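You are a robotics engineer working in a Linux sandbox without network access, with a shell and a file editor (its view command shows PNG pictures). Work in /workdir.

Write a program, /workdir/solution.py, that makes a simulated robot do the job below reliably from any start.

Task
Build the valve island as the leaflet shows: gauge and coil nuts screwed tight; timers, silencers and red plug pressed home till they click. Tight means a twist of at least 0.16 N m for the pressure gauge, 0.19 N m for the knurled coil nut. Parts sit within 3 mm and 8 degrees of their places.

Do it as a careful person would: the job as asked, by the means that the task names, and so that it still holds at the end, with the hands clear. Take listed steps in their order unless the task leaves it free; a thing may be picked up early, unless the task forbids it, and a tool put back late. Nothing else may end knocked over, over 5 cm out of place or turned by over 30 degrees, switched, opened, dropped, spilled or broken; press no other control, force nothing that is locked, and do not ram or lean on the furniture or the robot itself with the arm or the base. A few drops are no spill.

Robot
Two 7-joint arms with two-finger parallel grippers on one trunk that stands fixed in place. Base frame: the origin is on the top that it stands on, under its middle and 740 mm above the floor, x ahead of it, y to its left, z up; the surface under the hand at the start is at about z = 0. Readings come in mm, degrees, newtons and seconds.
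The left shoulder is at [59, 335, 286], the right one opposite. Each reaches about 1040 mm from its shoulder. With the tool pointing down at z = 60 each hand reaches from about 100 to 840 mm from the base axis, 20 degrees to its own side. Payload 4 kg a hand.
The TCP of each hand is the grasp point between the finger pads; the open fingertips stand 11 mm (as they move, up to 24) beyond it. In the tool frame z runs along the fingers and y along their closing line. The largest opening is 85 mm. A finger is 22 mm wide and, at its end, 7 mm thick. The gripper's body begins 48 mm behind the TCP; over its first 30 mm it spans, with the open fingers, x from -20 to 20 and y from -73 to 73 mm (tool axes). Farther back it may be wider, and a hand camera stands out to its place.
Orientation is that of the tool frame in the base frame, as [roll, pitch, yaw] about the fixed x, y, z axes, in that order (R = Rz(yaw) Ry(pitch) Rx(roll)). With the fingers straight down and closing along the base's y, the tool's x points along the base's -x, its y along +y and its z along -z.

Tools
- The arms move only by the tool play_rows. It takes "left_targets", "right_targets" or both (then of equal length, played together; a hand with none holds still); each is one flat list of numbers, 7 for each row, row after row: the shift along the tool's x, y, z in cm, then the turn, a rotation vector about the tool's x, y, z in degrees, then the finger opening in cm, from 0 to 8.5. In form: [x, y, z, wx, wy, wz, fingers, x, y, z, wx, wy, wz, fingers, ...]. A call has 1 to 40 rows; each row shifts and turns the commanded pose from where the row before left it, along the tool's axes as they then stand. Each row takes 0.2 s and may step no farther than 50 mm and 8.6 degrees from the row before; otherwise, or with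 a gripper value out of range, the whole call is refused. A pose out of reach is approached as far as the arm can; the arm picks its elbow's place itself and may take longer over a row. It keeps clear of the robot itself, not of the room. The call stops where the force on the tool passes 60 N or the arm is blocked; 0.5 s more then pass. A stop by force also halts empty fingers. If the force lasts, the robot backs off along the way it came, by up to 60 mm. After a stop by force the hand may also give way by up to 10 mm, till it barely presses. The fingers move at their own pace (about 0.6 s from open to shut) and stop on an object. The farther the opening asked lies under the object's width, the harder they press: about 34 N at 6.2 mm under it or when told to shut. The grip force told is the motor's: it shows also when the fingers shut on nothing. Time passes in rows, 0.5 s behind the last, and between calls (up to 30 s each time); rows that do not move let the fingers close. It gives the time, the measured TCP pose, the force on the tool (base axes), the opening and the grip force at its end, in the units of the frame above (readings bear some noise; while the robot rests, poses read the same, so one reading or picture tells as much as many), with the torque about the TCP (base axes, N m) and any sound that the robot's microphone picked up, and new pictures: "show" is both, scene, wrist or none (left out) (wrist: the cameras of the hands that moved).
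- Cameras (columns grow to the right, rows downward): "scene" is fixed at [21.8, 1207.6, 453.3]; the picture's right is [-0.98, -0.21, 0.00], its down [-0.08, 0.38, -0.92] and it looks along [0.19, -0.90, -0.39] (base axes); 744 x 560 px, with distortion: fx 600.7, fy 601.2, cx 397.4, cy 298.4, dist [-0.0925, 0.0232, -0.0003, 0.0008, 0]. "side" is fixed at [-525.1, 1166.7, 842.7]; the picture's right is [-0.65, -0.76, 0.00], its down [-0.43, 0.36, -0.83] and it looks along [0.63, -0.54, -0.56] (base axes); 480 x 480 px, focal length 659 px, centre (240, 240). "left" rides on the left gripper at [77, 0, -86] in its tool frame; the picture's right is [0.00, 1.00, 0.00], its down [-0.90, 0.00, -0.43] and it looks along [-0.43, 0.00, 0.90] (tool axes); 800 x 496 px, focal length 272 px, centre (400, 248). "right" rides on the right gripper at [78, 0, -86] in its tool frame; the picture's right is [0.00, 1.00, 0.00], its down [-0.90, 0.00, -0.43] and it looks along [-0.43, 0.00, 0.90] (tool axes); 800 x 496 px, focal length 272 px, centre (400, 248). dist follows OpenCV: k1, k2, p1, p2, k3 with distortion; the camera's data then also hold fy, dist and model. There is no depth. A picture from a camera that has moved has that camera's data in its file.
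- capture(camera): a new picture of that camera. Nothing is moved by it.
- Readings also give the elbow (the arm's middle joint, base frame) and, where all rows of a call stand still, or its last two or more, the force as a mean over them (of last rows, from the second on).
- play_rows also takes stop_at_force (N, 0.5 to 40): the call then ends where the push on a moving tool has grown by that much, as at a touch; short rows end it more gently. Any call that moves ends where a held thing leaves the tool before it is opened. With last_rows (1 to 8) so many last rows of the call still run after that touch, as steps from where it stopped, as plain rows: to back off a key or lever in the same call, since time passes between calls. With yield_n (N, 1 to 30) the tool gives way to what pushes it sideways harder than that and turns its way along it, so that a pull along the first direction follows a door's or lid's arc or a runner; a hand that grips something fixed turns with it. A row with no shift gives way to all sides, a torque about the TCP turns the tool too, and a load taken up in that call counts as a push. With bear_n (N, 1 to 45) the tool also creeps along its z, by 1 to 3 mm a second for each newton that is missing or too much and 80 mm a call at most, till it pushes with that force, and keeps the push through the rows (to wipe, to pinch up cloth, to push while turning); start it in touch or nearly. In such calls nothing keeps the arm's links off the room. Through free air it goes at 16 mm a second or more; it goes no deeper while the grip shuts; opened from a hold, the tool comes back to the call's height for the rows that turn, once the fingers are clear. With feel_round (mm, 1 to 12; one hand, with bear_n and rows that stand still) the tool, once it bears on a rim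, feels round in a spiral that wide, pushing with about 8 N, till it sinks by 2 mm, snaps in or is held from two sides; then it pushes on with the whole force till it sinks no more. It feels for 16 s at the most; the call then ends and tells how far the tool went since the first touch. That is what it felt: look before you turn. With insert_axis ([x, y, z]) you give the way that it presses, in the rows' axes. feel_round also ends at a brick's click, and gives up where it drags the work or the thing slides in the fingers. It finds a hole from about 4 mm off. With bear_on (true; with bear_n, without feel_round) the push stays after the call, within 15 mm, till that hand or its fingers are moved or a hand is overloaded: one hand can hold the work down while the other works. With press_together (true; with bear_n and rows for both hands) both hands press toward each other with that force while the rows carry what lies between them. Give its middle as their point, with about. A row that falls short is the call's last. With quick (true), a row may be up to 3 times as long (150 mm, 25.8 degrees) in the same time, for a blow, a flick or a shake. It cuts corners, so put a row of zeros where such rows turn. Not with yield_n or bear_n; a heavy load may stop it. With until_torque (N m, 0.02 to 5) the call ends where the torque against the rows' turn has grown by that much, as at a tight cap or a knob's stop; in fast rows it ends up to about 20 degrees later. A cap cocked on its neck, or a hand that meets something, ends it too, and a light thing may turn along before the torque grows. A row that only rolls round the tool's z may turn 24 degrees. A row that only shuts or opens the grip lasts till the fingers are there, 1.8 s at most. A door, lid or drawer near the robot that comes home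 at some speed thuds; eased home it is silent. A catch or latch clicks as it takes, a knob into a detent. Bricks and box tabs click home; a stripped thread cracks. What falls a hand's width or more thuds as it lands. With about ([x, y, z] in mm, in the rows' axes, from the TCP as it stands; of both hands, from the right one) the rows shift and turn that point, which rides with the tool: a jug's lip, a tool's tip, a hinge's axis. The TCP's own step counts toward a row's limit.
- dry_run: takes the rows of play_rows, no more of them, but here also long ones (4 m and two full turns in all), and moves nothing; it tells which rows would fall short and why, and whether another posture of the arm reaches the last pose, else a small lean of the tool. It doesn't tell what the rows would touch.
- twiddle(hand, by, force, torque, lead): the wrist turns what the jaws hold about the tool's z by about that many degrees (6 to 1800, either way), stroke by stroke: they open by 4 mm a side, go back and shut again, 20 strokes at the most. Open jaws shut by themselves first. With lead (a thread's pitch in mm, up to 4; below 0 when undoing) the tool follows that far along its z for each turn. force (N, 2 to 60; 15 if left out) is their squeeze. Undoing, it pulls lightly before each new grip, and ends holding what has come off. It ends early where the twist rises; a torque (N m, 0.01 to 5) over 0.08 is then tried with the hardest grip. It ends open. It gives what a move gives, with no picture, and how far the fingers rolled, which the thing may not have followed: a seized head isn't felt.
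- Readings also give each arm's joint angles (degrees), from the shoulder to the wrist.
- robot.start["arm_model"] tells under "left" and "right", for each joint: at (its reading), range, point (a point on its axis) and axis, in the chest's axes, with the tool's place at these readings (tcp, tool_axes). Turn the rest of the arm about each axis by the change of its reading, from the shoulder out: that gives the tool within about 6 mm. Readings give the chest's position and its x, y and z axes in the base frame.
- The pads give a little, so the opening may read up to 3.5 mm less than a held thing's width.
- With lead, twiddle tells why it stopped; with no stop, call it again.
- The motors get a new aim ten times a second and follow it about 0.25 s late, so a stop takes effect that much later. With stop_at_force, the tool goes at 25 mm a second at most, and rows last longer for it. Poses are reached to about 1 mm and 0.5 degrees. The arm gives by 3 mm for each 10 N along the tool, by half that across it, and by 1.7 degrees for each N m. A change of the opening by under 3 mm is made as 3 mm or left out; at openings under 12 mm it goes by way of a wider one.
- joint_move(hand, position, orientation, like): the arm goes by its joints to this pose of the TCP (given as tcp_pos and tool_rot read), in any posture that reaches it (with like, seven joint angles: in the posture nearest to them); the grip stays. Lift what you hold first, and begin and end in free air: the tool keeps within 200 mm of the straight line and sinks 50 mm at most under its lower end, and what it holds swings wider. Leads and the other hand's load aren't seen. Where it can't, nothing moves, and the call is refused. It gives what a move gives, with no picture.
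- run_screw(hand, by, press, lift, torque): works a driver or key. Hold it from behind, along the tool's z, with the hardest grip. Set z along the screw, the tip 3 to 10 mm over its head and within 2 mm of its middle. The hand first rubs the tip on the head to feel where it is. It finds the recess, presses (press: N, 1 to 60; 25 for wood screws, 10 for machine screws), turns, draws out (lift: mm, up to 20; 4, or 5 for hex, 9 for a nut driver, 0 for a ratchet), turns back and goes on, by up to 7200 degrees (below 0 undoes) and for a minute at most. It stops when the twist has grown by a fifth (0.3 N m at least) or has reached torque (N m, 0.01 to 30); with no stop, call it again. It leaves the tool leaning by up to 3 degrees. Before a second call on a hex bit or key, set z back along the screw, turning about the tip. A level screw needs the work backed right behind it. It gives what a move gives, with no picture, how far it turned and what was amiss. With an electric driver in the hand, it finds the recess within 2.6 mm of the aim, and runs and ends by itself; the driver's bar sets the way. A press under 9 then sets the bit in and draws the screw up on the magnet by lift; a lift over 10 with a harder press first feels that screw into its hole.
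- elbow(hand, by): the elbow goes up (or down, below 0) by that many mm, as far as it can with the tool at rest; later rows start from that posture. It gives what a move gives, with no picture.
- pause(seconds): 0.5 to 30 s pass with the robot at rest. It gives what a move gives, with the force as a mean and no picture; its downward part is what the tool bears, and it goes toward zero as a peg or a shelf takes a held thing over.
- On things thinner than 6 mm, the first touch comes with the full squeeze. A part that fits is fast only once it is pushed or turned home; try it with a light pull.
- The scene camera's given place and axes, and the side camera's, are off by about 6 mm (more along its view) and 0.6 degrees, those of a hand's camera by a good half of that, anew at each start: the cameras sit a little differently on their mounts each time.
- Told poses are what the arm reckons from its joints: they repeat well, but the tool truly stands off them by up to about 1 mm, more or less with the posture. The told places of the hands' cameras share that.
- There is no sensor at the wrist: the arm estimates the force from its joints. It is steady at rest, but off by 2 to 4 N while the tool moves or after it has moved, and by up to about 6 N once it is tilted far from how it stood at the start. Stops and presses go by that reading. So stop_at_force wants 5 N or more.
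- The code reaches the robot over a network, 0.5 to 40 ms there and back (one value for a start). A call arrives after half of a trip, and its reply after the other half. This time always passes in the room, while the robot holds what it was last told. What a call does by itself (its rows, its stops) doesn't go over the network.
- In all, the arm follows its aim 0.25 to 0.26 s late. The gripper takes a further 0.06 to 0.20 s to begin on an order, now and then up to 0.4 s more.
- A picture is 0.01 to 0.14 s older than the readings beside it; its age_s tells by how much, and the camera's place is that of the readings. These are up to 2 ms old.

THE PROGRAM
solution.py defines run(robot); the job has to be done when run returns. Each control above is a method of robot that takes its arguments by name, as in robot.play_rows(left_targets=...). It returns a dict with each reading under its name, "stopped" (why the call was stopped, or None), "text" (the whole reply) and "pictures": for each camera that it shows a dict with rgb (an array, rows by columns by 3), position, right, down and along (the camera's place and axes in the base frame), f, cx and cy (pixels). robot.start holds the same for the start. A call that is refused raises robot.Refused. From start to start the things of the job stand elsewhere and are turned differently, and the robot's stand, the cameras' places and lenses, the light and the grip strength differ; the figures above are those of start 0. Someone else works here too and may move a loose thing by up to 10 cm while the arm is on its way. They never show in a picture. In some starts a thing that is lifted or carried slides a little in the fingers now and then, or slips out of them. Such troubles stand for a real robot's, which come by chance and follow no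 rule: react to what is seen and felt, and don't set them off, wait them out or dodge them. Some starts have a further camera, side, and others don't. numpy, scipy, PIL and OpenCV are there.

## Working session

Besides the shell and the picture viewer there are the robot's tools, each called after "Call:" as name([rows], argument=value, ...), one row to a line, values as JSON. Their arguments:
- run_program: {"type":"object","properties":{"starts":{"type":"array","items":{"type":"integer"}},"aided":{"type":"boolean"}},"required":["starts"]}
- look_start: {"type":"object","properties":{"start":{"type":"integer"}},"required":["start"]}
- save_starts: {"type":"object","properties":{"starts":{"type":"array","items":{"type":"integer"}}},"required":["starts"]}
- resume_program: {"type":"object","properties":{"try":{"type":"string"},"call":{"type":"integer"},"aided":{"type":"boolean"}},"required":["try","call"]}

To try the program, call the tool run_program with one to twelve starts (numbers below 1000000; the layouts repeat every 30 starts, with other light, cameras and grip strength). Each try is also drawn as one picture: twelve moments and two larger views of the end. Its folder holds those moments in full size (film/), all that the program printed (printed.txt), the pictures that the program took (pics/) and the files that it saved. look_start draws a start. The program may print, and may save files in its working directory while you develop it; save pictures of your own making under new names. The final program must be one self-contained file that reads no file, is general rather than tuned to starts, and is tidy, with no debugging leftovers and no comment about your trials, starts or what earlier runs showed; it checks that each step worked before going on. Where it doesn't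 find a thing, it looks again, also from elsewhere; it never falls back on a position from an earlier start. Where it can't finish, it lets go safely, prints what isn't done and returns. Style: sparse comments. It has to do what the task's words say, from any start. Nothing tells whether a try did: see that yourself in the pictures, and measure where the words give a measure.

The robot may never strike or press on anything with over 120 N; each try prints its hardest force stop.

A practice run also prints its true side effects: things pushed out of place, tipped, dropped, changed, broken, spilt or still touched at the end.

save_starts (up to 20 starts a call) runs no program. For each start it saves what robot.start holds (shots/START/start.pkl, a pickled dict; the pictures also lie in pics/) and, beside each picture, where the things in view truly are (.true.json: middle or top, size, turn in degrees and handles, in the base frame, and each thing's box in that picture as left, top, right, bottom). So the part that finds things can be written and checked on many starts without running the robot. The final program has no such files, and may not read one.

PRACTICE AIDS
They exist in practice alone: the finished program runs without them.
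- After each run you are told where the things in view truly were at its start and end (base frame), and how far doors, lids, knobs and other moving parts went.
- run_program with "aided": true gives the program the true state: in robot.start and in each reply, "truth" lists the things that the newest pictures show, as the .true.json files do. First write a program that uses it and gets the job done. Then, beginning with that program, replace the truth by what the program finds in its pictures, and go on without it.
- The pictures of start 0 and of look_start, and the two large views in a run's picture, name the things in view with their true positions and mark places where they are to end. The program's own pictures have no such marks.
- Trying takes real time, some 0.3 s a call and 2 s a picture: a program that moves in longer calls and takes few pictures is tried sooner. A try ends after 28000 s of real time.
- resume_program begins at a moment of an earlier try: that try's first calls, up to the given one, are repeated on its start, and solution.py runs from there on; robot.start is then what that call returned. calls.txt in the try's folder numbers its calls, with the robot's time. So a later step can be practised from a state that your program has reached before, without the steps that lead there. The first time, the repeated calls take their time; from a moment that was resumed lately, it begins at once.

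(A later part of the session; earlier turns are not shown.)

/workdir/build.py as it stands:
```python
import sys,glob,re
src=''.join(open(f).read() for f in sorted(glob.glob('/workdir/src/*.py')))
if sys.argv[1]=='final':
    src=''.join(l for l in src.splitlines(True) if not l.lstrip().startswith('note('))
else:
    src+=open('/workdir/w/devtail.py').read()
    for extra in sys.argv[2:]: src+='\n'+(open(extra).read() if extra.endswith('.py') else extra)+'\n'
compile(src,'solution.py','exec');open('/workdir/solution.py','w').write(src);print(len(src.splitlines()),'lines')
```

Call:
run_program(starts=[112,113,114,115,116,117,118,119,120,121,122,133], aided=false)

```text
start 112: the program ran to its end; ended at 940 s after 400 calls; force stops 0; side effects: none; picture: runs/039_start112/film.png
truly, at the start (base frame, mm): black solenoid coil middle [436.0, 326.0, 18.0], turned -59.0 degrees; black solenoid coil middle [359.0, 171.0, 18.0], turned -23.0 degrees; black solenoid coil middle [443.0, 201.0, 18.0], turned 96.0 degrees; bronze silencer middle [378.0, 442.0, 8.0], turned -152.0 degrees; bronze silencer middle [443.0, 107.0, 8.0], turned 83.0 degrees; red blanking plug middle [269.0, 436.0, 7.0], turned 147.0 degrees; pressure gauge middle [149.0, 139.0, 19.0], turned 14.0 degrees; knurled coil nut middle [319.0, 49.0, 7.0], turned -24.0 degrees; yellow cycle timer middle [446.0, 17.0, 15.0], turned -162.0 degrees; knurled coil nut middle [310.0, -3.0, 7.0], turned 89.0 degrees; yellow cycle timer middle [126.0, -60.0, 15.0], turned 116.0 degrees; knurled coil nut middle [394.0, -25.0, 7.0], turned -171.0 degrees; yellow cycle timer middle [241.0, 12.0, 15.0], turned 3.0 degrees; brass thumb nut middle [392.0, -100.0, 7.0], turned -180.0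 degrees; brass anvil middle [331.0, -115.0, 8.0], turned -90.0 degrees; blue riser middle [270.0, -132.0, 32.0], turned -90.0 degrees
truly, at the end (base frame, mm): black solenoid coil middle [286.0, 159.0, 50.0], turned -89.0 degrees; black solenoid coil middle [286.0, 216.0, 50.0], turned -90.0 degrees; black solenoid coil middle [286.0, 271.0, 50.0], turned -90.0 degrees; bronze silencer middle [217.0, 288.0, 46.0], turned -124.0 degrees; bronze silencer middle [217.0, 142.0, 46.0], turned -107.0 degrees; red blanking plug middle [217.0, 245.0, 37.0], turned -176.0 degrees; pressure gauge middle [217.0, 195.0, 45.0], turned 29.0 degrees; knurled coil nut middle [302.0, 159.0, 75.0], turned -90.0 degrees; yellow cycle timer middle [270.0, 216.0, 67.0], turned -90.0 degrees; knurled coil nut middle [302.0, 271.0, 75.0], turned 164.0 degrees; yellow cycle timer middle [269.0, 159.0, 67.0], turned -90.0 degrees; knurled coil nut middle [302.0, 215.0, 75.0], turned -127.0 degrees; yellow cycle timer middle [270.0, 271.0, 67.0], turned 90.0 degrees; small green gauge cup middle [392.0, -546.0, 38.0], turned -90.0 degrees; clamp sleeve middle [314.0, -580.0, 30.0], turned -90.0 degrees; clamp sleeve middle [314.0, -635.0, 30.0], turned -90.0 degrees
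Trying again: the red plug slipped out of the fingers.

start 113: the program ran to its end; ended at 1272 s after 548 calls; force stops 0; side effects: none; picture: runs/039_start113/film.png
truly, at the start (base frame, mm): black solenoid coil middle [450.0, 339.0, 18.0], turned -116.0 degrees; black solenoid coil middle [397.0, 169.0, 18.0], turned -118.0 degrees; black solenoid coil middle [474.0, 199.0, 18.0], turned -4.0 degrees; bronze silencer middle [236.0, 304.0, 8.0], turned -26.0 degrees; bronze silencer middle [390.0, 308.0, 8.0], turned -107.0 degrees; red blanking plug middle [331.0, 110.0, 7.0], turned -175.0 degrees; pressure gauge middle [285.0, 40.0, 19.0], turned 28.0 degrees; knurled coil nut middle [442.0, 60.0, 7.0], turned 8.0 degrees; yellow cycle timer middle [105.0, -10.0, 15.0], turned 80.0 degrees; knurled coil nut middle [453.0, -32.0, 7.0], turned 26.0 degrees; yellow cycle timer middle [217.0, -9.0, 15.0], turned 60.0 degrees; knurled coil nut middle [157.0, 35.0, 7.0], turned -14.0 degrees; yellow cycle timer middle [390.0, 28.0, 15.0], turned 55.0 degrees; brass thumb nut middle [392.0, -150.0, 7.0], turned 180.0 degrees; brass anvil middle [331.0, -165.0, 8.0], turned -90.0 degrees; leaflet middle [614.0, 165.0, 133.0], turned -90.0 degrees
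truly, at the end (base frame, mm): black solenoid coil middle [286.0, 165.0, 50.0], turned -89.0 degrees; black solenoid coil middle [286.0, 109.0, 50.0], turned -89.0 degrees; black solenoid coil middle [286.0, 221.0, 50.0], turned -89.0 degrees; bronze silencer middle [217.0, 238.0, 46.0], turned -140.0 degrees; bronze silencer middle [217.0, 92.0, 46.0], turned 123.0 degrees; red blanking plug middle [217.0, 195.0, 37.0], turned 172.0 degrees; pressure gauge middle [217.0, 145.0, 45.0], turned 57.0 degrees; knurled coil nut middle [302.0, 165.0, 75.0], turned 98.0 degrees; yellow cycle timer middle [270.0, 221.0, 67.0], turned -90.0 degrees; knurled coil nut middle [302.0, 221.0, 75.0], turned 38.0 degrees; yellow cycle timer middle [270.0, 108.0, 67.0], turned 90.0 degrees; knurled coil nut middle [302.0, 109.0, 75.0], turned -72.0 degrees; yellow cycle timer middle [269.0, 164.0, 67.0], turned 90.0 degrees; small green gauge cup middle [392.0, -596.0, 38.0], turned -90.0 degrees; clamp sleeve middle [314.0, -630.0, 30.0], turned -90.0 degrees; grey console deck middle [393.0, -440.0, 5.0], turned -90.0 degrees
Trying again: the coil nut slipped out of the fingers.
Trying again: the coil nut isn't between the fingers.
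Trying again: the red plug isn't where it was seen.

start 114: the program ran to its end; ended at 843 s after 378 calls; force stops 0; side effects: none; picture: runs/039_start114/film.png
truly, at the start (base frame, mm): black solenoid coil middle [403.0, 498.0, 18.0], turned 7.0 degrees; black solenoid coil middle [356.0, 582.0, 18.0], turned -86.0 degrees; black solenoid coil middle [316.0, 424.0, 18.0], turned -117.0 degrees; bronze silencer middle [124.0, 641.0, 8.0], turned -120.0 degrees; bronze silencer middle [449.0, 691.0, 8.0], turned 57.0 degrees; red blanking plug middle [108.0, 491.0, 7.0], turned 88.0 degrees; pressure gauge middle [265.0, 690.0, 19.0], turned 90.0 degrees; knurled coil nut middle [133.0, 545.0, 7.0], turned 107.0 degrees; yellow cycle timer middle [173.0, 695.0, 15.0], turned -88.0 degrees; knurled coil nut middle [336.0, 487.0, 7.0], turned 151.0 degrees; yellow cycle timer middle [254.0, 360.0, 15.0], turned 159.0 degrees; knurled coil nut middle [170.0, 390.0, 7.0], turned -170.0 degrees; yellow cycle timer middle [453.0, 348.0, 15.0], turned 132.0 degrees; large red gauge cup middle [392.0, 116.0, 38.0], turned -90.0 degrees; grey console deck middle [393.0, -40.0, 5.0], turned -90.0 degrees; leaflet middle [614.0, -40.0, 133.0], turned -90.0 degrees
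truly, at the end (base frame, mm): black solenoid coil middle [286.0, 509.0, 50.0], turned -89.0 degrees; black solenoid coil middle [286.0, 621.0, 50.0], turned -90.0 degrees; black solenoid coil middle [286.0, 565.0, 50.0], turned -90.0 degrees; bronze silencer middle [217.0, 492.0, 46.0], turned -60.0 degrees; bronze silencer middle [217.0, 638.0, 46.0], turned -177.0 degrees; red blanking plug middle [217.0, 595.0, 37.0], turned 175.0 degrees; pressure gauge middle [217.0, 545.0, 45.0], turned 96.0 degrees; knurled coil nut middle [302.0, 509.0, 75.0], turned 1.0 degrees; yellow cycle timer middle [270.0, 509.0, 67.0], turned -89.0 degrees; knurled coil nut middle [302.0, 565.0, 75.0], turned 166.0 degrees; yellow cycle timer middle [270.0, 565.0, 67.0], turned -90.0 degrees; knurled coil nut middle [302.0, 621.0, 75.0], turned -52.0 degrees; yellow cycle timer middle [270.0, 621.0, 67.0], turned -89.0 degrees; leaflet middle [453.0, -725.0, 133.0], turned -90.0 degrees; clamp sleeve middle [314.0, -285.0, 30.0], turned -90.0 degrees

start 115: the program ran to its end; ended at 958 s after 422 calls; force stops 0; side effects: none; picture: runs/039_start115/film.png
truly, at the start (base frame, mm): black solenoid coil middle [446.0, 289.0, 18.0], turned -27.0 degrees; black solenoid coil middle [436.0, 150.0, 18.0], turned -14.0 degrees; black solenoid coil middle [377.0, 38.0, 18.0], turned -71.0 degrees; bronze silencer middle [313.0, 307.0, 8.0], turned -16.0 degrees; bronze silencer middle [129.0, 264.0, 8.0], turned 111.0 degrees; red blanking plug middle [387.0, 227.0, 7.0], turned -16.0 degrees; pressure gauge middle [451.0, 367.0, 19.0], turned -156.0 degrees; knurled coil nut middle [184.0, 257.0, 7.0], turned -18.0 degrees; yellow cycle timer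 middle [365.0, 122.0, 15.0], turned -175.0 degrees; knurled coil nut middle [129.0, -25.0, 7.0], turned -169.0 degrees; yellow cycle timer middle [155.0, 195.0, 15.0], turned -49.0 degrees; knurled coil nut middle [88.0, 92.0, 7.0], turned -85.0 degrees; yellow cycle timer middle [245.0, -17.0, 15.0], turned -65.0 degrees; leaflet middle [614.0, 165.0, 133.0], turned -90.0 degrees; brass thumb nut middle [392.0, -150.0, 7.0], turned 180.0 degrees; brass anvil middle [331.0, -165.0, 8.0], turned -90.0 degrees
truly, at the end (base frame, mm): black solenoid coil middle [287.0, 165.0, 50.0], turned -90.0 degrees; black solenoid coil middle [286.0, 221.0, 50.0], turned -89.0 degrees; black solenoid coil middle [286.0, 109.0, 50.0], turned -90.0 degrees; bronze silencer middle [217.0, 92.0, 46.0], turned -72.0 degrees; bronze silencer middle [217.0, 238.0, 46.0], turned -138.0 degrees; red blanking plug middle [217.0, 195.0, 37.0], turned 176.0 degrees; pressure gauge middle [217.0, 145.0, 45.0], turned 87.0 degrees; knurled coil nut middle [302.0, 165.0, 75.0], turned -81.0 degrees; yellow cycle timer middle [270.0, 109.0, 67.0], turned -90.0 degrees; knurled coil nut middle [302.0, 221.0, 75.0], turned -9.0 degrees; yellow cycle timer middle [270.0, 221.0, 67.0], turned -90.0 degrees; knurled coil nut middle [302.0, 109.0, 75.0], turned -29.0 degrees; yellow cycle timer middle [271.0, 165.0, 67.0], turned -91.0 degrees; small green gauge cup middle [392.0, -596.0, 38.0], turned -90.0 degrees; clamp sleeve middle [314.0, -630.0, 30.0], turned -90.0 degrees; grey console deck middle [393.0, -440.0, 5.0], turned -90.0 degrees
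Trying again: the silencer slipped out of the fingers.

start 116: the program ran to its end; ended at 931 s after 423 calls; force stops 0; side effects: none; picture: runs/039_start116/film.png
truly, at the start (base frame, mm): black solenoid coil middle [463.0, 753.0, 18.0], turned -111.0 degrees; black solenoid coil middle [363.0, 609.0, 18.0], turned -142.0 degrees; black solenoid coil middle [104.0, 485.0, 18.0], turned -8.0 degrees; bronze silencer middle [445.0, 669.0, 8.0], turned 36.0 degrees; bronze silencer middle [214.0, 678.0, 8.0], turned 172.0 degrees; red blanking plug middle [477.0, 478.0, 7.0], turned -139.0 degrees; pressure gauge middle [159.0, 687.0, 19.0], turned -53.0 degrees; knurled coil nut middle [361.0, 397.0, 7.0], turned -17.0 degrees; yellow cycle timer middle [39.0, 457.0, 15.0], turned 96.0 degrees; knurled coil nut middle [344.0, 343.0, 7.0], turned -111.0 degrees; yellow cycle timer middle [443.0, 592.0, 15.0], turned -23.0 degrees; knurled coil nut middle [409.0, 380.0, 7.0], turned 17.0 degrees; yellow cycle timer middle [287.0, 361.0, 15.0], turned 135.0 degrees; large red gauge cup middle [392.0, 116.0, 38.0], turned -90.0 degrees; grey console deck middle [393.0, -40.0, 5.0], turned -90.0 degrees; blue riser middle [270.0, 160.0, 32.0], turned -90.0 degrees
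truly, at the end (base frame, mm): black solenoid coil middle [286.0, 509.0, 50.0], turned -90.0 degrees; black solenoid coil middle [287.0, 621.0, 50.0], turned -90.0 degrees; black solenoid coil middle [286.0, 565.0, 50.0], turned -89.0 degrees; bronze silencer middle [217.0, 638.0, 46.0], turned 126.0 degrees; bronze silencer middle [217.0, 492.0, 46.0], turned 16.0 degrees; red blanking plug middle [217.0, 595.0, 37.0], turned -157.0 degrees; pressure gauge middle [217.0, 545.0, 45.0], turned -115.0 degrees; knurled coil nut middle [302.0, 621.0, 75.0], turned 50.0 degrees; yellow cycle timer middle [270.0, 509.0, 67.0], turned 90.0 degrees; knurled coil nut middle [302.0, 565.0, 75.0], turned -28.0 degrees; yellow cycle timer middle [271.0, 621.0, 67.0], turned -90.0 degrees; knurled coil nut middle [302.0, 509.0, 75.0], turned -37.0 degrees; yellow cycle timer middle [270.0, 565.0, 67.0], turned -90.0 degrees; leaflet middle [453.0, -725.0, 133.0], turned -90.0 degrees; clamp sleeve middle [314.0, -285.0, 30.0], turned -90.0 degrees
Trying again: the silencer doesn't find its way in.

start 117: the program ran to its end; ended at 991 s after 454 calls; force stops 0; side effects: none; picture: runs/039_start117/film.png
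truly, at the start (base frame, mm): black solenoid coil middle [299.0, 658.0, 18.0], turned 54.0 degrees; black solenoid coil middle [96.0, 445.0, 18.0], turned 43.0 degrees; black solenoid coil middle [-39.0, 397.0, 18.0], turned -46.0 degrees; bronze silencer middle [309.0, 554.0, 8.0], turned 36.0 degrees; bronze silencer middle [28.0, 736.0, 8.0], turned -71.0 degrees; red blanking plug middle [117.0, 776.0, 7.0], turned -15.0 degrees; pressure gauge middle [41.0, 600.0, 19.0], turned -92.0 degrees; knurled coil nut middle [187.0, 354.0, 7.0], turned -109.0 degrees; yellow cycle timer middle [350.0, 466.0, 15.0], turned -180.0 degrees; knurled coil nut middle [260.0, 349.0, 7.0], turned -52.0 degrees; yellow cycle timer middle [319.0, 342.0, 15.0], turned -35.0 degrees; knurled coil nut middle [191.0, 288.0, 7.0], turned 148.0 degrees; yellow cycle timer middle [369.0, 636.0, 15.0], turned 95.0 degrees; leaflet middle [514.0, -40.0, 133.0], turned -90.0 degrees; large red gauge cup middle [292.0, 116.0, 38.0], turned -90.0 degrees; grey console deck middle [293.0, -40.0, 5.0], turned -90.0 degrees
truly, at the end (base frame, mm): black solenoid coil middle [186.0, 621.0, 50.0], turned -90.0 degrees; black solenoid coil middle [186.0, 509.0, 50.0], turned -90.0 degrees; black solenoid coil middle [186.0, 565.0, 50.0], turned -91.0 degrees; bronze silencer middle [117.0, 492.0, 46.0], turned 166.0 degrees; bronze silencer middle [117.0, 638.0, 46.0], turned 177.0 degrees; red blanking plug middle [117.0, 595.0, 37.0], turned 169.0 degrees; pressure gauge middle [117.0, 545.0, 45.0], turned -47.0 degrees; knurled coil nut middle [202.0, 509.0, 75.0], turned -75.0 degrees; yellow cycle timer middle [170.0, 565.0, 67.0], turned -90.0 degrees; knurled coil nut middle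 [202.0, 621.0, 75.0], turned -26.0 degrees; yellow cycle timer middle [170.0, 509.0, 67.0], turned -90.0 degrees; knurled coil nut middle [202.0, 565.0, 75.0], turned -134.0 degrees; yellow cycle timer middle [170.0, 621.0, 67.0], turned 90.0 degrees; leaflet middle [353.0, -725.0, 133.0], turned -90.0 degrees
Trying again: the coil nut slipped out of the fingers.

start 118: the program ran to its end; ended at 1119 s after 474 calls; force stops 0; side effects: none; picture: runs/039_start118/film.png
truly, at the start (base frame, mm): black solenoid coil middle [114.0, 235.0, 18.0], turned -48.0 degrees; black solenoid coil middle [349.0, 262.0, 18.0], turned 165.0 degrees; black solenoid coil middle [360.0, 443.0, 18.0], turned 108.0 degrees; bronze silencer middle [287.0, 458.0, 8.0], turned -74.0 degrees; bronze silencer middle [241.0, 435.0, 8.0], turned -22.0 degrees; red blanking plug middle [423.0, 245.0, 7.0], turned 12.0 degrees; pressure gauge middle [301.0, 341.0, 20.0], turned 1.0 degrees; knurled coil nut middle [97.0, 63.0, 7.0], turned 14.0 degrees; yellow cycle timer middle [357.0, 114.0, 15.0], turned -169.0 degrees; knurled coil nut middle [136.0, 110.0, 7.0], turned 76.0 degrees; yellow cycle timer middle [416.0, 109.0, 15.0], turned -4.0 degrees; knurled coil nut middle [338.0, 178.0, 7.0], turned -46.0 degrees; yellow cycle timer middle [214.0, 13.0, 15.0], turned -5.0 degrees; brass thumb nut middle [342.0, -100.0, 7.0], turned 180.0 degrees; leaflet middle [559.0, 231.0, 133.0], turned -89.0 degrees; brass anvil middle [281.0, -115.0, 8.0], turned -90.0 degrees
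truly, at the end (base frame, mm): black solenoid coil middle [236.0, 159.0, 50.0], turned -90.0 degrees; black solenoid coil middle [236.0, 271.0, 50.0], turned -90.0 degrees; black solenoid coil middle [236.0, 215.0, 50.0], turned -90.0 degrees; bronze silencer middle [167.0, 142.0, 46.0], turned -151.0 degrees; bronze silencer middle [167.0, 288.0, 46.0], turned 49.0 degrees; red blanking plug middle [167.0, 245.0, 37.0], turned -113.0 degrees; pressure gauge middle [167.0, 195.0, 45.0], turned 161.0 degrees; knurled coil nut middle [252.0, 215.0, 75.0], turned 5.0 degrees; yellow cycle timer middle [220.0, 271.0, 67.0], turned -90.0 degrees; knurled coil nut middle [252.0, 271.0, 75.0], turned 111.0 degrees; yellow cycle timer middle [220.0, 215.0, 67.0], turned 90.0 degrees; knurled coil nut middle [252.0, 159.0, 75.0], turned -147.0 degrees; yellow cycle timer middle [220.0, 160.0, 67.0], turned 90.0 degrees; small green gauge cup middle [342.0, -546.0, 38.0], turned -90.0 degrees; clamp sleeve middle [264.0, -580.0, 30.0], turned -90.0 degrees; leaflet middle [564.0, -390.0, 133.0], turned -90.0 degrees

start 119: the program ran to its end; ended at 872 s after 390 calls; force stops 0; side effects: none; picture: runs/039_start119/film.png
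truly, at the start (base frame, mm): black solenoid coil middle [123.0, 583.0, 18.0], turned -125.0 degrees; black solenoid coil middle [440.0, 632.0, 18.0], turned 81.0 degrees; black solenoid coil middle [385.0, 307.0, 18.0], turned 99.0 degrees; bronze silencer middle [418.0, 732.0, 8.0], turned 86.0 degrees; bronze silencer middle [132.0, 441.0, 8.0], turned -63.0 degrees; red blanking plug middle [73.0, 676.0, 7.0], turned -90.0 degrees; pressure gauge middle [479.0, 550.0, 19.0], turned -177.0 degrees; knurled coil nut middle [192.0, 446.0, 7.0], turned 148.0 degrees; yellow cycle timer middle [67.0, 455.0, 15.0], turned 97.0 degrees; knurled coil nut middle [366.0, 460.0, 7.0], turned -39.0 degrees; yellow cycle timer middle [404.0, 514.0, 15.0], turned 132.0 degrees; knurled coil nut middle [281.0, 364.0, 7.0], turned 58.0 degrees; yellow cycle timer middle [352.0, 383.0, 15.0], turned 24.0 degrees; large red gauge cup middle [392.0, 116.0, 38.0], turned -90.0 degrees; grey console deck middle [393.0, -40.0, 5.0], turned -90.0 degrees; leaflet middle [614.0, -40.0, 133.0], turned -90.0 degrees
truly, at the end (base frame, mm): black solenoid coil middle [286.0, 565.0, 50.0], turned -91.0 degrees; black solenoid coil middle [286.0, 621.0, 50.0], turned -89.0 degrees; black solenoid coil middle [287.0, 509.0, 50.0], turned -90.0 degrees; bronze silencer middle [217.0, 492.0, 46.0], turned -37.0 degrees; bronze silencer middle [217.0, 638.0, 46.0], turned 168.0 degrees; red blanking plug middle [217.0, 595.0, 37.0], turned 146.0 degrees; pressure gauge middle [217.0, 545.0, 45.0], turned 152.0 degrees; knurled coil nut middle [302.0, 621.0, 75.0], turned -148.0 degrees; yellow cycle timer middle [270.0, 621.0, 67.0], turned 90.0 degrees; knurled coil nut middle [302.0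, 565.0, 75.0], turned 40.0 degrees; yellow cycle timer middle [270.0, 565.0, 67.0], turned 90.0 degrees; knurled coil nut middle [302.0, 509.0, 75.0], turned 33.0 degrees; yellow cycle timer middle [271.0, 509.0, 67.0], turned 91.0 degrees; leaflet middle [453.0, -725.0, 133.0], turned -90.0 degrees; clamp sleeve middle [314.0, -285.0, 30.0], turned -90.0 degrees

start 120: the program ran to its end; ended at 954 s after 444 calls; force stops 0; side effects: none; picture: runs/039_start120/film.png
truly, at the start (base frame, mm): black solenoid coil middle [286.0, 396.0, 18.0], turned 81.0 degrees; black solenoid coil middle [414.0, 314.0, 18.0], turned -114.0 degrees; black solenoid coil middle [310.0, 575.0, 18.0], turned -142.0 degrees; bronze silencer middle [127.0, 680.0, 8.0], turned -115.0 degrees; bronze silencer middle [428.0, 603.0, 8.0], turned -15.0 degrees; red blanking plug middle [415.0, 504.0, 7.0], turned 17.0 degrees; pressure gauge middle [376.0, 414.0, 19.0], turned -180.0 degrees; knurled coil nut middle [316.0, 297.0, 7.0], turned -61.0 degrees; yellow cycle timer middle [267.0, 261.0, 15.0], turned 171.0 degrees; knurled coil nut middle [437.0, 243.0, 7.0], turned 24.0 degrees; yellow cycle timer middle [136.0, 229.0, 15.0], turned 105.0 degrees; knurled coil nut middle [90.0, 527.0, 7.0], turned -128.0 degrees; yellow cycle timer middle [208.0, 340.0, 15.0], turned -44.0 degrees; large red gauge cup middle [342.0, 66.0, 38.0], turned -90.0 degrees; leaflet middle [564.0, 515.0, 133.0], turned -90.0 degrees; datum ball middle [342.0, 138.0, 22.0], turned 180.0 degrees
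truly, at the end (base frame, mm): black solenoid coil middle [236.0, 459.0, 50.0], turned -90.0 degrees; black solenoid coil middle [236.0, 515.0, 50.0], turned -91.0 degrees; black solenoid coil middle [237.0, 571.0, 50.0], turned -90.0 degrees; bronze silencer middle [167.0, 442.0, 46.0], turned -83.0 degrees; bronze silencer middle [167.0, 588.0, 46.0], turned 130.0 degrees; red blanking plug middle [167.0, 545.0, 37.0], turned 162.0 degrees; pressure gauge middle [167.0, 495.0, 45.0], turned 14.0 degrees; knurled coil nut middle [252.0, 571.0, 75.0], turned 12.0 degrees; yellow cycle timer middle [221.0, 571.0, 67.0], turned 89.0 degrees; knurled coil nut middle [252.0, 459.0, 75.0], turned -129.0 degrees; yellow cycle timer middle [220.0, 515.0, 67.0], turned -90.0 degrees; knurled coil nut middle [252.0, 515.0, 75.0], turned -176.0 degrees; yellow cycle timer middle [220.0, 459.0, 67.0], turned -90.0 degrees; clamp sleeve middle [264.0, -335.0, 30.0], turned -90.0 degrees; leaflet middle [403.0, -775.0, 133.0], turned -90.0 degrees; blue clamp finger middle [342.0, -329.0, 5.0], turned -90.0 degrees
Trying again: the coil isn't where it was seen.

start 121: the program ran to its end; ended at 1072 s after 466 calls; force stops 0; side effects: none; picture: runs/039_start121/film.png
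truly, at the start (base frame, mm): black solenoid coil middle [109.0, 98.0, 18.0], turned 115.0 degrees; black solenoid coil middle [438.0, 30.0, 18.0], turned 177.0 degrees; black solenoid coil middle [449.0, 136.0, 18.0], turned -104.0 degrees; bronze silencer middle [176.0, 344.0, 8.0], turned -68.0 degrees; bronze silencer middle [148.0, 216.0, 8.0], turned 5.0 degrees; red blanking plug middle [336.0, 220.0, 7.0], turned -124.0 degrees; pressure gauge middle [281.0, 447.0, 20.0], turned 179.0 degrees; knurled coil nut middle [178.0, -87.0, 7.0], turned 107.0 degrees; yellow cycle timer middle [368.0, 150.0, 15.0], turned 57.0 degrees; knurled coil nut middle [325.0, 74.0, 7.0], turned 92.0 degrees; yellow cycle timer middle [212.0, 77.0, 15.0], turned -4.0 degrees; knurled coil nut middle [267.0, 30.0, 7.0], turned 166.0 degrees; yellow cycle timer middle [409.0, 296.0, 15.0], turned -26.0 degrees; brass thumb nut middle [392.0, -100.0, 7.0], turned 180.0 degrees; brass anvil middle [331.0, -115.0, 8.0], turned -90.0 degrees; blue riser middle [270.0, -132.0, 32.0], turned -90.0 degrees
truly, at the end (base frame, mm): black solenoid coil middle [286.0, 270.0, 50.0], turned -90.0 degrees; black solenoid coil middle [286.0, 159.0, 50.0], turned -90.0 degrees; black solenoid coil middle [286.0, 215.0, 50.0], turned -90.0 degrees; bronze silencer middle [217.0, 142.0, 46.0], turned -56.0 degrees; bronze silencer middle [217.0, 288.0, 46.0], turned -124.0 degrees; red blanking plug middle [217.0, 245.0, 37.0], turned -174.0 degrees; pressure gauge middle [217.0, 195.0, 45.0], turned -153.0 degrees; knurled coil nut middle [302.0, 271.0, 75.0], turned -157.0 degrees; yellow cycle timer middle [270.0, 270.0, 67.0], turned 90.0 degrees; knurled coil nut middle [302.0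, 215.0, 75.0], turned -142.0 degrees; yellow cycle timer middle [270.0, 159.0, 67.0], turned 90.0 degrees; knurled coil nut middle [302.0, 159.0, 75.0], turned 112.0 degrees; yellow cycle timer middle [270.0, 215.0, 67.0], turned -91.0 degrees; small green gauge cup middle [392.0, -546.0, 38.0], turned -90.0 degrees; clamp sleeve middle [314.0, -580.0, 30.0], turned -90.0 degrees; clamp sleeve middle [314.0, -635.0, 30.0], turned -90.0 degrees
Trying again: the coil slipped out of the fingers.
Trying again: the right hand didn't get to its place.

start 122: the program ran to its end; ended at 946 s after 434 calls; force stops 0; side effects: none; picture: runs/039_start122/film.png
truly, at the start (base frame, mm): black solenoid coil middle [264.0, 320.0, 18.0], turned -18.0 degrees; black solenoid coil middle [424.0, 329.0, 18.0], turned 3.0 degrees; black solenoid coil middle [401.0, 621.0, 18.0], turned 132.0 degrees; bronze silencer middle [336.0, 785.0, 8.0], turned 168.0 degrees; bronze silencer middle [412.0, 447.0, 8.0], turned 33.0 degrees; red blanking plug middle [478.0, 635.0, 7.0], turned 121.0 degrees; pressure gauge middle [143.0, 611.0, 19.0], turned 119.0 degrees; knurled coil nut middle [392.0, 410.0, 7.0], turned 102.0 degrees; yellow cycle timer middle [187.0, 689.0, 15.0], turned 18.0 degrees; knurled coil nut middle [294.0, 403.0, 7.0], turned -110.0 degrees; yellow cycle timer middle [385.0, 541.0, 15.0], turned 175.0 degrees; knurled coil nut middle [114.0, 504.0, 7.0], turned -122.0 degrees; yellow cycle timer middle [218.0, 396.0, 15.0], turned -40.0 degrees; large red gauge cup middle [392.0, 116.0, 38.0], turned -90.0 degrees; grey console deck middle [393.0, -40.0, 5.0], turned -90.0 degrees; leaflet middle [614.0, -40.0, 133.0], turned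 -90.0 degrees
truly, at the end (base frame, mm): black solenoid coil middle [287.0, 565.0, 50.0], turned -90.0 degrees; black solenoid coil middle [286.0, 621.0, 50.0], turned -90.0 degrees; black solenoid coil middle [286.0, 509.0, 50.0], turned -90.0 degrees; bronze silencer middle [217.0, 492.0, 46.0], turned -46.0 degrees; bronze silencer middle [217.0, 638.0, 46.0], turned -168.0 degrees; red blanking plug middle [217.0, 595.0, 37.0], turned -168.0 degrees; pressure gauge middle [217.0, 545.0, 45.0], turned 147.0 degrees; knurled coil nut middle [302.0, 621.0, 75.0], turned -149.0 degrees; yellow cycle timer middle [270.0, 621.0, 67.0], turned 90.0 degrees; knurled coil nut middle [302.0, 565.0, 75.0], turned -77.0 degrees; yellow cycle timer middle [270.0, 509.0, 67.0], turned 90.0 degrees; knurled coil nut middle [302.0, 509.0, 75.0], turned -88.0 degrees; yellow cycle timer middle [271.0, 565.0, 67.0], turned -90.0 degrees; leaflet middle [453.0, -725.0, 133.0], turned -90.0 degrees; clamp sleeve middle [314.0, -285.0, 30.0], turned -90.0 degrees
Trying again: the coil isn't where it was seen.

start 133: the program ran to its end; ended at 1208 s after 447 calls; force stops 0; side effects: none; picture: runs/039_start133/film.png
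truly, at the start (base frame, mm): black solenoid coil middle [393.0, 192.0, 18.0], turned 11.0 degrees; black solenoid coil middle [241.0, -12.0, 18.0], turned -147.0 degrees; black solenoid coil middle [408.0, 390.0, 18.0], turned 28.0 degrees; bronze silencer middle [169.0, 340.0, 8.0], turned -41.0 degrees; bronze silencer middle [138.0, 302.0, 8.0], turned 86.0 degrees; red blanking plug middle [174.0, 94.0, 7.0], turned 175.0 degrees; pressure gauge middle [119.0, 119.0, 19.0], turned -48.0 degrees; knurled coil nut middle [84.0, 200.0, 7.0], turned 93.0 degrees; yellow cycle timer middle [288.0, 112.0, 15.0], turned 63.0 degrees; knurled coil nut middle [398.0, 111.0, 7.0], turned -55.0 degrees; yellow cycle timer middle [395.0, 5.0, 15.0], turned 67.0 degrees; knurled coil nut middle [287.0, 252.0, 7.0], turned 156.0 degrees; yellow cycle timer middle [57.0, 90.0, 15.0], turned -80.0 degrees; leaflet middle [564.0, 215.0, 133.0], turned -90.0 degrees; brass thumb nut middle [342.0, -100.0, 7.0], turned 180.0 degrees; brass anvil middle [281.0, -115.0, 8.0], turned -90.0 degrees
truly, at the end (base frame, mm): black solenoid coil middle [237.0, 159.0, 50.0], turned -90.0 degrees; black solenoid coil middle [236.0, 271.0, 50.0], turned -89.0 degrees; black solenoid coil middle [236.0, 215.0, 50.0], turned -90.0 degrees; bronze silencer middle [167.0, 142.0, 46.0], turned -152.0 degrees; bronze silencer middle [138.0, 302.0, 8.0], turned 86.0 degrees; red blanking plug middle [174.0, 94.0, 7.0], turned 175.0 degrees; pressure gauge middle [167.0, 195.0, 45.0], turned -63.0 degrees; knurled coil nut middle [252.0, 271.0, 75.0], turned 111.0 degrees; yellow cycle timer middle [220.0, 271.0, 67.0], turned 90.0 degrees; knurled coil nut middle [252.0, 159.0, 75.0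], turned 52.0 degrees; yellow cycle timer middle [221.0, 159.0, 67.0], turned 90.0 degrees; knurled coil nut middle [252.0, 215.0, 75.0], turned -139.0 degrees; yellow cycle timer middle [220.0, 215.0, 67.0], turned 90.0 degrees; small green gauge cup middle [342.0, -546.0, 38.0], turned -90.0 degrees; clamp sleeve middle [264.0, -580.0, 30.0], turned -90.0 degrees; leaflet middle [564.0, -390.0, 133.0], turned -90.0 degrees
Trying again: the coil nut isn't between the fingers.
Trying again: there is no way to take the silencer where it lies.
Trying again: there is no way to take the silencer where it lies.
Trying again: there is no way to take the silencer where it lies.
Trying again: there is no way to take the silencer where it lies.
Trying again: there is no way to take the silencer where it lies.
Trying again: there is no way to take the silencer where it lies.
Trying again: there is no way to take the silencer where it lies.
Trying again: there is no way to take the silencer where it lies.
Trying again: there is no way to take the silencer where it lies.
Trying again: there is no way to take the silencer where it lies.
Trying again: there is no way to take the silencer where it lies.
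Trying again: there is no way to take the silencer where it lies.
Trying again: there is no way to take the silencer where it lies.
Trying again: there is no way to take the silencer where it lies.
Trying again: there is no way to take the silencer where it lies.
Trying again: there is no way to take the silencer where it lies.
Trying again: there is no way to take the silencer where it lies.
Trying again: there is no way to take the silencer where it lies.
Not done: 1 of 2, silencer.
Not done: 1 of 1, red plug.
```

```bash
cd /workdir; head -75 runs/039_start133/calls.txt | awk '{printf "%s:%.0f%s ", $1,$2,substr($4,1,1)}'; echo; python build.py dev "MAXFAIL=5
_mw=Job.make_way
def mw(self):
    if _mw(self): raise Enough()
Job.make_way=mw"
```

```text
1:3e 2:4p 3:5p 4:13j 5:16p 6:19p 7:19c 8:22p 9:22c 10:27p 11:27c 12:30p 13:30c 14:32p 15:32c 16:34p 17:34c 18:40p 19:40c 20:53p 21:53c 22:56p 23:56c 24:64p 25:64c 26:102p 27:102c 28:108p 29:108c 30:114p 31:114c 32:127p 33:127c 34:127p 35:127c 36:131p 37:131c 38:144p 39:144c 40:146p 41:146c 42:151p 43:151c 44:182p 45:182c 46:183p 47:185p 48:186p 49:187p 50:188p 51:190p 52:190c 53:192p 54:192p 55:193p 56:195p 57:202p 58:203p 59:212p 60:214p 61:216p 62:217p 63:222p 64:227p 65:228p 66:235p 67:238p 68:242p 69:246p 70:255p 71:260p 72:262p 73:263p 74:265p 75:266p 
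1754 lines
```

Call:
run_program(starts=[133,163,193,223], aided=true)

```text
start 133: the program ran to its end; ended at 173 s after 44 calls; force stops 0; side effects: none; picture: runs/040_start133/film.png
truly, at the start (base frame, mm): black solenoid coil middle [393.0, 192.0, 18.0], turned 11.0 degrees; black solenoid coil middle [241.0, -12.0, 18.0], turned -147.0 degrees; black solenoid coil middle [408.0, 390.0, 18.0], turned 28.0 degrees; bronze silencer middle [169.0, 340.0, 8.0], turned -41.0 degrees; bronze silencer middle [138.0, 302.0, 8.0], turned 86.0 degrees; red blanking plug middle [174.0, 94.0, 7.0], turned 175.0 degrees; pressure gauge middle [119.0, 119.0, 19.0], turned -48.0 degrees; knurled coil nut middle [84.0, 200.0, 7.0], turned 93.0 degrees; yellow cycle timer middle [288.0, 112.0, 15.0], turned 63.0 degrees; knurled coil nut middle [398.0, 111.0, 7.0], turned -55.0 degrees; yellow cycle timer middle [395.0, 5.0, 15.0], turned 67.0 degrees; knurled coil nut middle [287.0, 252.0, 7.0], turned 156.0 degrees; yellow cycle timer middle [57.0, 90.0, 15.0], turned -80.0 degrees; leaflet middle [564.0, 215.0, 133.0], turned -90.0 degrees; brass thumb nut middle [342.0, -100.0, 7.0], turned 180.0 degrees; brass anvil middle [281.0, -115.0, 8.0], turned -90.0 degrees
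truly, at the end (base frame, mm): black solenoid coil middle [393.0, 192.0, 18.0], turned 11.0 degrees; black solenoid coil middle [241.0, -12.0, 18.0], turned -147.0 degrees; black solenoid coil middle [408.0, 390.0, 18.0], turned 28.0 degrees; bronze silencer middle [169.0, 340.0, 8.0], turned -41.0 degrees; bronze silencer middle [138.0, 302.0, 8.0], turned 86.0 degrees; red blanking plug middle [174.0, 94.0, 7.0], turned 175.0 degrees; pressure gauge middle [119.0, 119.0, 19.0], turned -48.0 degrees; knurled coil nut middle [84.0, 200.0, 7.0], turned 93.0 degrees; yellow cycle timer middle [288.0, 112.0, 15.0], turned 63.0 degrees; knurled coil nut middle [398.0, 111.0, 7.0], turned -55.0 degrees; yellow cycle timer middle [395.0, 5.0, 15.0], turned 67.0 degrees; knurled coil nut middle [287.0, 252.0, 7.0], turned 156.0 degrees; yellow cycle timer middle [57.0, 90.0, 15.0], turned -80.0 degrees; small green gauge cup middle [342.0, -546.0, 38.0], turned -90.0 degrees; clamp sleeve middle [264.0, -580.0, 30.0], turned -90.0 degrees; leaflet middle [564.0, -390.0, 133.0], turned -90.0 degrees
Not done: 1 of 1, pressure gauge.
Not done: 3 of 3, coil.
Not done: 3 of 3, coil nut.
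Not done: 3 of 3, timer.
Not done: 2 of 2, silencer.
Not done: 1 of 1, red plug.

start 163: the program ran to its end; ended at 362 s after 101 calls; force stops 0; side effects: none; picture: runs/040_start163/film.png
truly, at the start (base frame, mm): black solenoid coil middle [393.0, 192.0, 18.0], turned 11.0 degrees; black solenoid coil middle [241.0, -12.0, 18.0], turned -147.0 degrees; black solenoid coil middle [408.0, 390.0, 18.0], turned 28.0 degrees; bronze silencer middle [169.0, 340.0, 8.0], turned -41.0 degrees; bronze silencer middle [138.0, 302.0, 8.0], turned 86.0 degrees; red blanking plug middle [174.0, 94.0, 7.0], turned 175.0 degrees; pressure gauge middle [119.0, 119.0, 19.0], turned -48.0 degrees; knurled coil nut middle [84.0, 200.0, 7.0], turned 93.0 degrees; yellow cycle timer middle [288.0, 112.0, 15.0], turned 63.0 degrees; knurled coil nut middle [398.0, 111.0, 7.0], turned -55.0 degrees; yellow cycle timer middle [395.0, 5.0, 15.0], turned 67.0 degrees; knurled coil nut middle [287.0, 252.0, 7.0], turned 156.0 degrees; yellow cycle timer middle [57.0, 90.0, 15.0], turned -80.0 degrees; leaflet middle [564.0, 215.0, 133.0], turned -90.0 degrees; brass thumb nut middle [342.0, -100.0, 7.0], turned 180.0 degrees; datum ball middle [342.0, -162.0, 22.0], turned 180.0 degrees
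truly, at the end (base frame, mm): black solenoid coil middle [393.0, 192.0, 18.0], turned 11.0 degrees; black solenoid coil middle [241.0, -12.0, 18.0], turned -147.0 degrees; black solenoid coil middle [408.0, 390.0, 18.0], turned 28.0 degrees; bronze silencer middle [169.0, 340.0, 8.0], turned -41.0 degrees; bronze silencer middle [303.0, 2.0, 8.0], turned 178.0 degrees; red blanking plug middle [174.0, 94.0, 7.0], turned 175.0 degrees; pressure gauge middle [119.0, 119.0, 19.0], turned -48.0 degrees; knurled coil nut middle [84.0, 200.0, 7.0], turned 93.0 degrees; yellow cycle timer middle [288.0, 112.0, 15.0], turned 63.0 degrees; knurled coil nut middle [398.0, 111.0, 7.0], turned -55.0 degrees; yellow cycle timer middle [395.0, 5.0, 15.0], turned 67.0 degrees; knurled coil nut middle [287.0, 252.0, 7.0], turned 156.0 degrees; yellow cycle timer middle [57.0, 90.0, 15.0], turned -80.0 degrees; small green gauge cup middle [342.0, -546.0, 38.0], turned -90.0 degrees; leaflet middle [564.0, -390.0, 133.0], turned -90.0 degrees; clamp sleeve middle [264.0, -580.0, 30.0], turned -90.0 degrees
Trying again: the silencer can't be reached: the fingers met something.
Trying again: the silencer isn't between the fingers.
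Not done: 1 of 1, pressure gauge.
Not done: 3 of 3, coil.
Not done: 3 of 3, coil nut.
Not done: 3 of 3, timer.
Not done: 2 of 2, silencer.
Not done: 1 of 1, red plug.

start 193: the program ran to its end; ended at 192 s after 48 calls; force stops 0; side effects: none; picture: runs/040_start193/film.png
truly, at the start (base frame, mm): black solenoid coil middle [393.0, 192.0, 18.0], turned 11.0 degrees; black solenoid coil middle [241.0, -12.0, 18.0], turned -147.0 degrees; black solenoid coil middle [408.0, 390.0, 18.0], turned 28.0 degrees; bronze silencer middle [169.0, 340.0, 8.0], turned -41.0 degrees; bronze silencer middle [138.0, 302.0, 8.0], turned 86.0 degrees; red blanking plug middle [174.0, 94.0, 7.0], turned 175.0 degrees; pressure gauge middle [119.0, 119.0, 19.0], turned -48.0 degrees; knurled coil nut middle [84.0, 200.0, 7.0], turned 93.0 degrees; yellow cycle timer middle [288.0, 112.0, 15.0], turned 63.0 degrees; knurled coil nut middle [398.0, 111.0, 7.0], turned -55.0 degrees; yellow cycle timer middle [395.0, 5.0, 15.0], turned 67.0 degrees; knurled coil nut middle [287.0, 252.0, 7.0], turned 156.0 degrees; yellow cycle timer middle [57.0, 90.0, 15.0], turned -80.0 degrees; brass thumb nut middle [342.0, -100.0, 7.0], turned 180.0 degrees; leaflet middle [564.0, 215.0, 133.0], turned -90.0 degrees; brass anvil middle [281.0, -115.0, 8.0], turned -90.0 degrees
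truly, at the end (base frame, mm): black solenoid coil middle [393.0, 192.0, 18.0], turned 11.0 degrees; black solenoid coil middle [241.0, -12.0, 18.0], turned -147.0 degrees; black solenoid coil middle [408.0, 390.0, 18.0], turned 28.0 degrees; bronze silencer middle [169.0, 340.0, 8.0], turned -41.0 degrees; bronze silencer middle [309.0, 1.0, 8.0], turned 179.0 degrees; red blanking plug middle [174.0, 94.0, 7.0], turned 175.0 degrees; pressure gauge middle [119.0, 119.0, 19.0], turned -48.0 degrees; knurled coil nut middle [84.0, 200.0, 7.0], turned 93.0 degrees; yellow cycle timer middle [288.0, 112.0, 15.0], turned 63.0 degrees; knurled coil nut middle [398.0, 111.0, 7.0], turned -55.0 degrees; yellow cycle timer middle [395.0, 5.0, 15.0], turned 67.0 degrees; knurled coil nut middle [287.0, 252.0, 7.0], turned 156.0 degrees; yellow cycle timer middle [57.0, 90.0, 15.0], turned -80.0 degrees; small green gauge cup middle [342.0, -546.0, 38.0], turned -90.0 degrees; clamp sleeve middle [264.0, -580.0, 30.0], turned -90.0 degrees; leaflet middle [564.0, -390.0, 133.0], turned -90.0 degrees
Not done: 1 of 1, pressure gauge.
Not done: 3 of 3, coil.
Not done: 3 of 3, coil nut.
Not done: 3 of 3, timer.
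Not done: 2 of 2, silencer.
Not done: 1 of 1, red plug.

start 223: the program ran to its end; ended at 284 s after 71 calls; force stops 0; side effects: none; picture: runs/040_start223/film.png
truly, at the start (base frame, mm): black solenoid coil middle [393.0, 192.0, 18.0], turned 11.0 degrees; black solenoid coil middle [241.0, -12.0, 18.0], turned -147.0 degrees; black solenoid coil middle [408.0, 390.0, 18.0], turned 28.0 degrees; bronze silencer middle [169.0, 340.0, 8.0], turned -41.0 degrees; bronze silencer middle [138.0, 302.0, 8.0], turned 86.0 degrees; red blanking plug middle [174.0, 94.0, 7.0], turned 175.0 degrees; pressure gauge middle [119.0, 119.0, 19.0], turned -48.0 degrees; knurled coil nut middle [84.0, 200.0, 7.0], turned 93.0 degrees; yellow cycle timer middle [288.0, 112.0, 15.0], turned 63.0 degrees; knurled coil nut middle [398.0, 111.0, 7.0], turned -55.0 degrees; yellow cycle timer middle [395.0, 5.0, 15.0], turned 67.0 degrees; knurled coil nut middle [287.0, 252.0, 7.0], turned 156.0 degrees; yellow cycle timer middle [57.0, 90.0, 15.0], turned -80.0 degrees; brass thumb nut middle [342.0, -100.0, 7.0], turned 180.0 degrees; leaflet middle [564.0, 215.0, 133.0], turned -90.0 degrees; brass anvil middle [281.0, -115.0, 8.0], turned -90.0 degrees
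truly, at the end (base frame, mm): black solenoid coil middle [393.0, 192.0, 18.0], turned 11.0 degrees; black solenoid coil middle [241.0, -12.0, 18.0], turned -147.0 degrees; black solenoid coil middle [408.0, 390.0, 18.0], turned 28.0 degrees; bronze silencer middle [169.0, 340.0, 8.0], turned -41.0 degrees; bronze silencer middle [131.0, 297.0, 8.0], turned 49.0 degrees; red blanking plug middle [174.0, 94.0, 7.0], turned 175.0 degrees; pressure gauge middle [119.0, 119.0, 19.0], turned -48.0 degrees; knurled coil nut middle [84.0, 200.0, 7.0], turned 93.0 degrees; yellow cycle timer middle [288.0, 112.0, 15.0], turned 63.0 degrees; knurled coil nut middle [398.0, 111.0, 7.0], turned -55.0 degrees; yellow cycle timer middle [395.0, 5.0, 15.0], turned 67.0 degrees; knurled coil nut middle [287.0, 252.0, 7.0], turned 156.0 degrees; yellow cycle timer middle [57.0, 90.0, 15.0], turned -80.0 degrees; small green gauge cup middle [342.0, -546.0, 38.0], turned -90.0 degrees; clamp sleeve middle [264.0, -580.0, 30.0], turned -90.0 degrees; leaflet middle [564.0, -390.0, 133.0], turned -90.0 degrees
Trying again: there is no way to take the silencer where it lies.
Trying again: there is no way to take the silencer where it lies.
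Trying again: there is no way to take the silencer where it lies.
Trying again: the silencer isn't between the fingers.
Trying again: the silencer isn't where it was seen.
Not done: 1 of 1, pressure gauge.
Not done: 3 of 3, coil.
Not done: 3 of 3, coil nut.
Not done: 3 of 3, timer.
Not done: 2 of 2, silencer.
Not done: 1 of 1, red plug.
```

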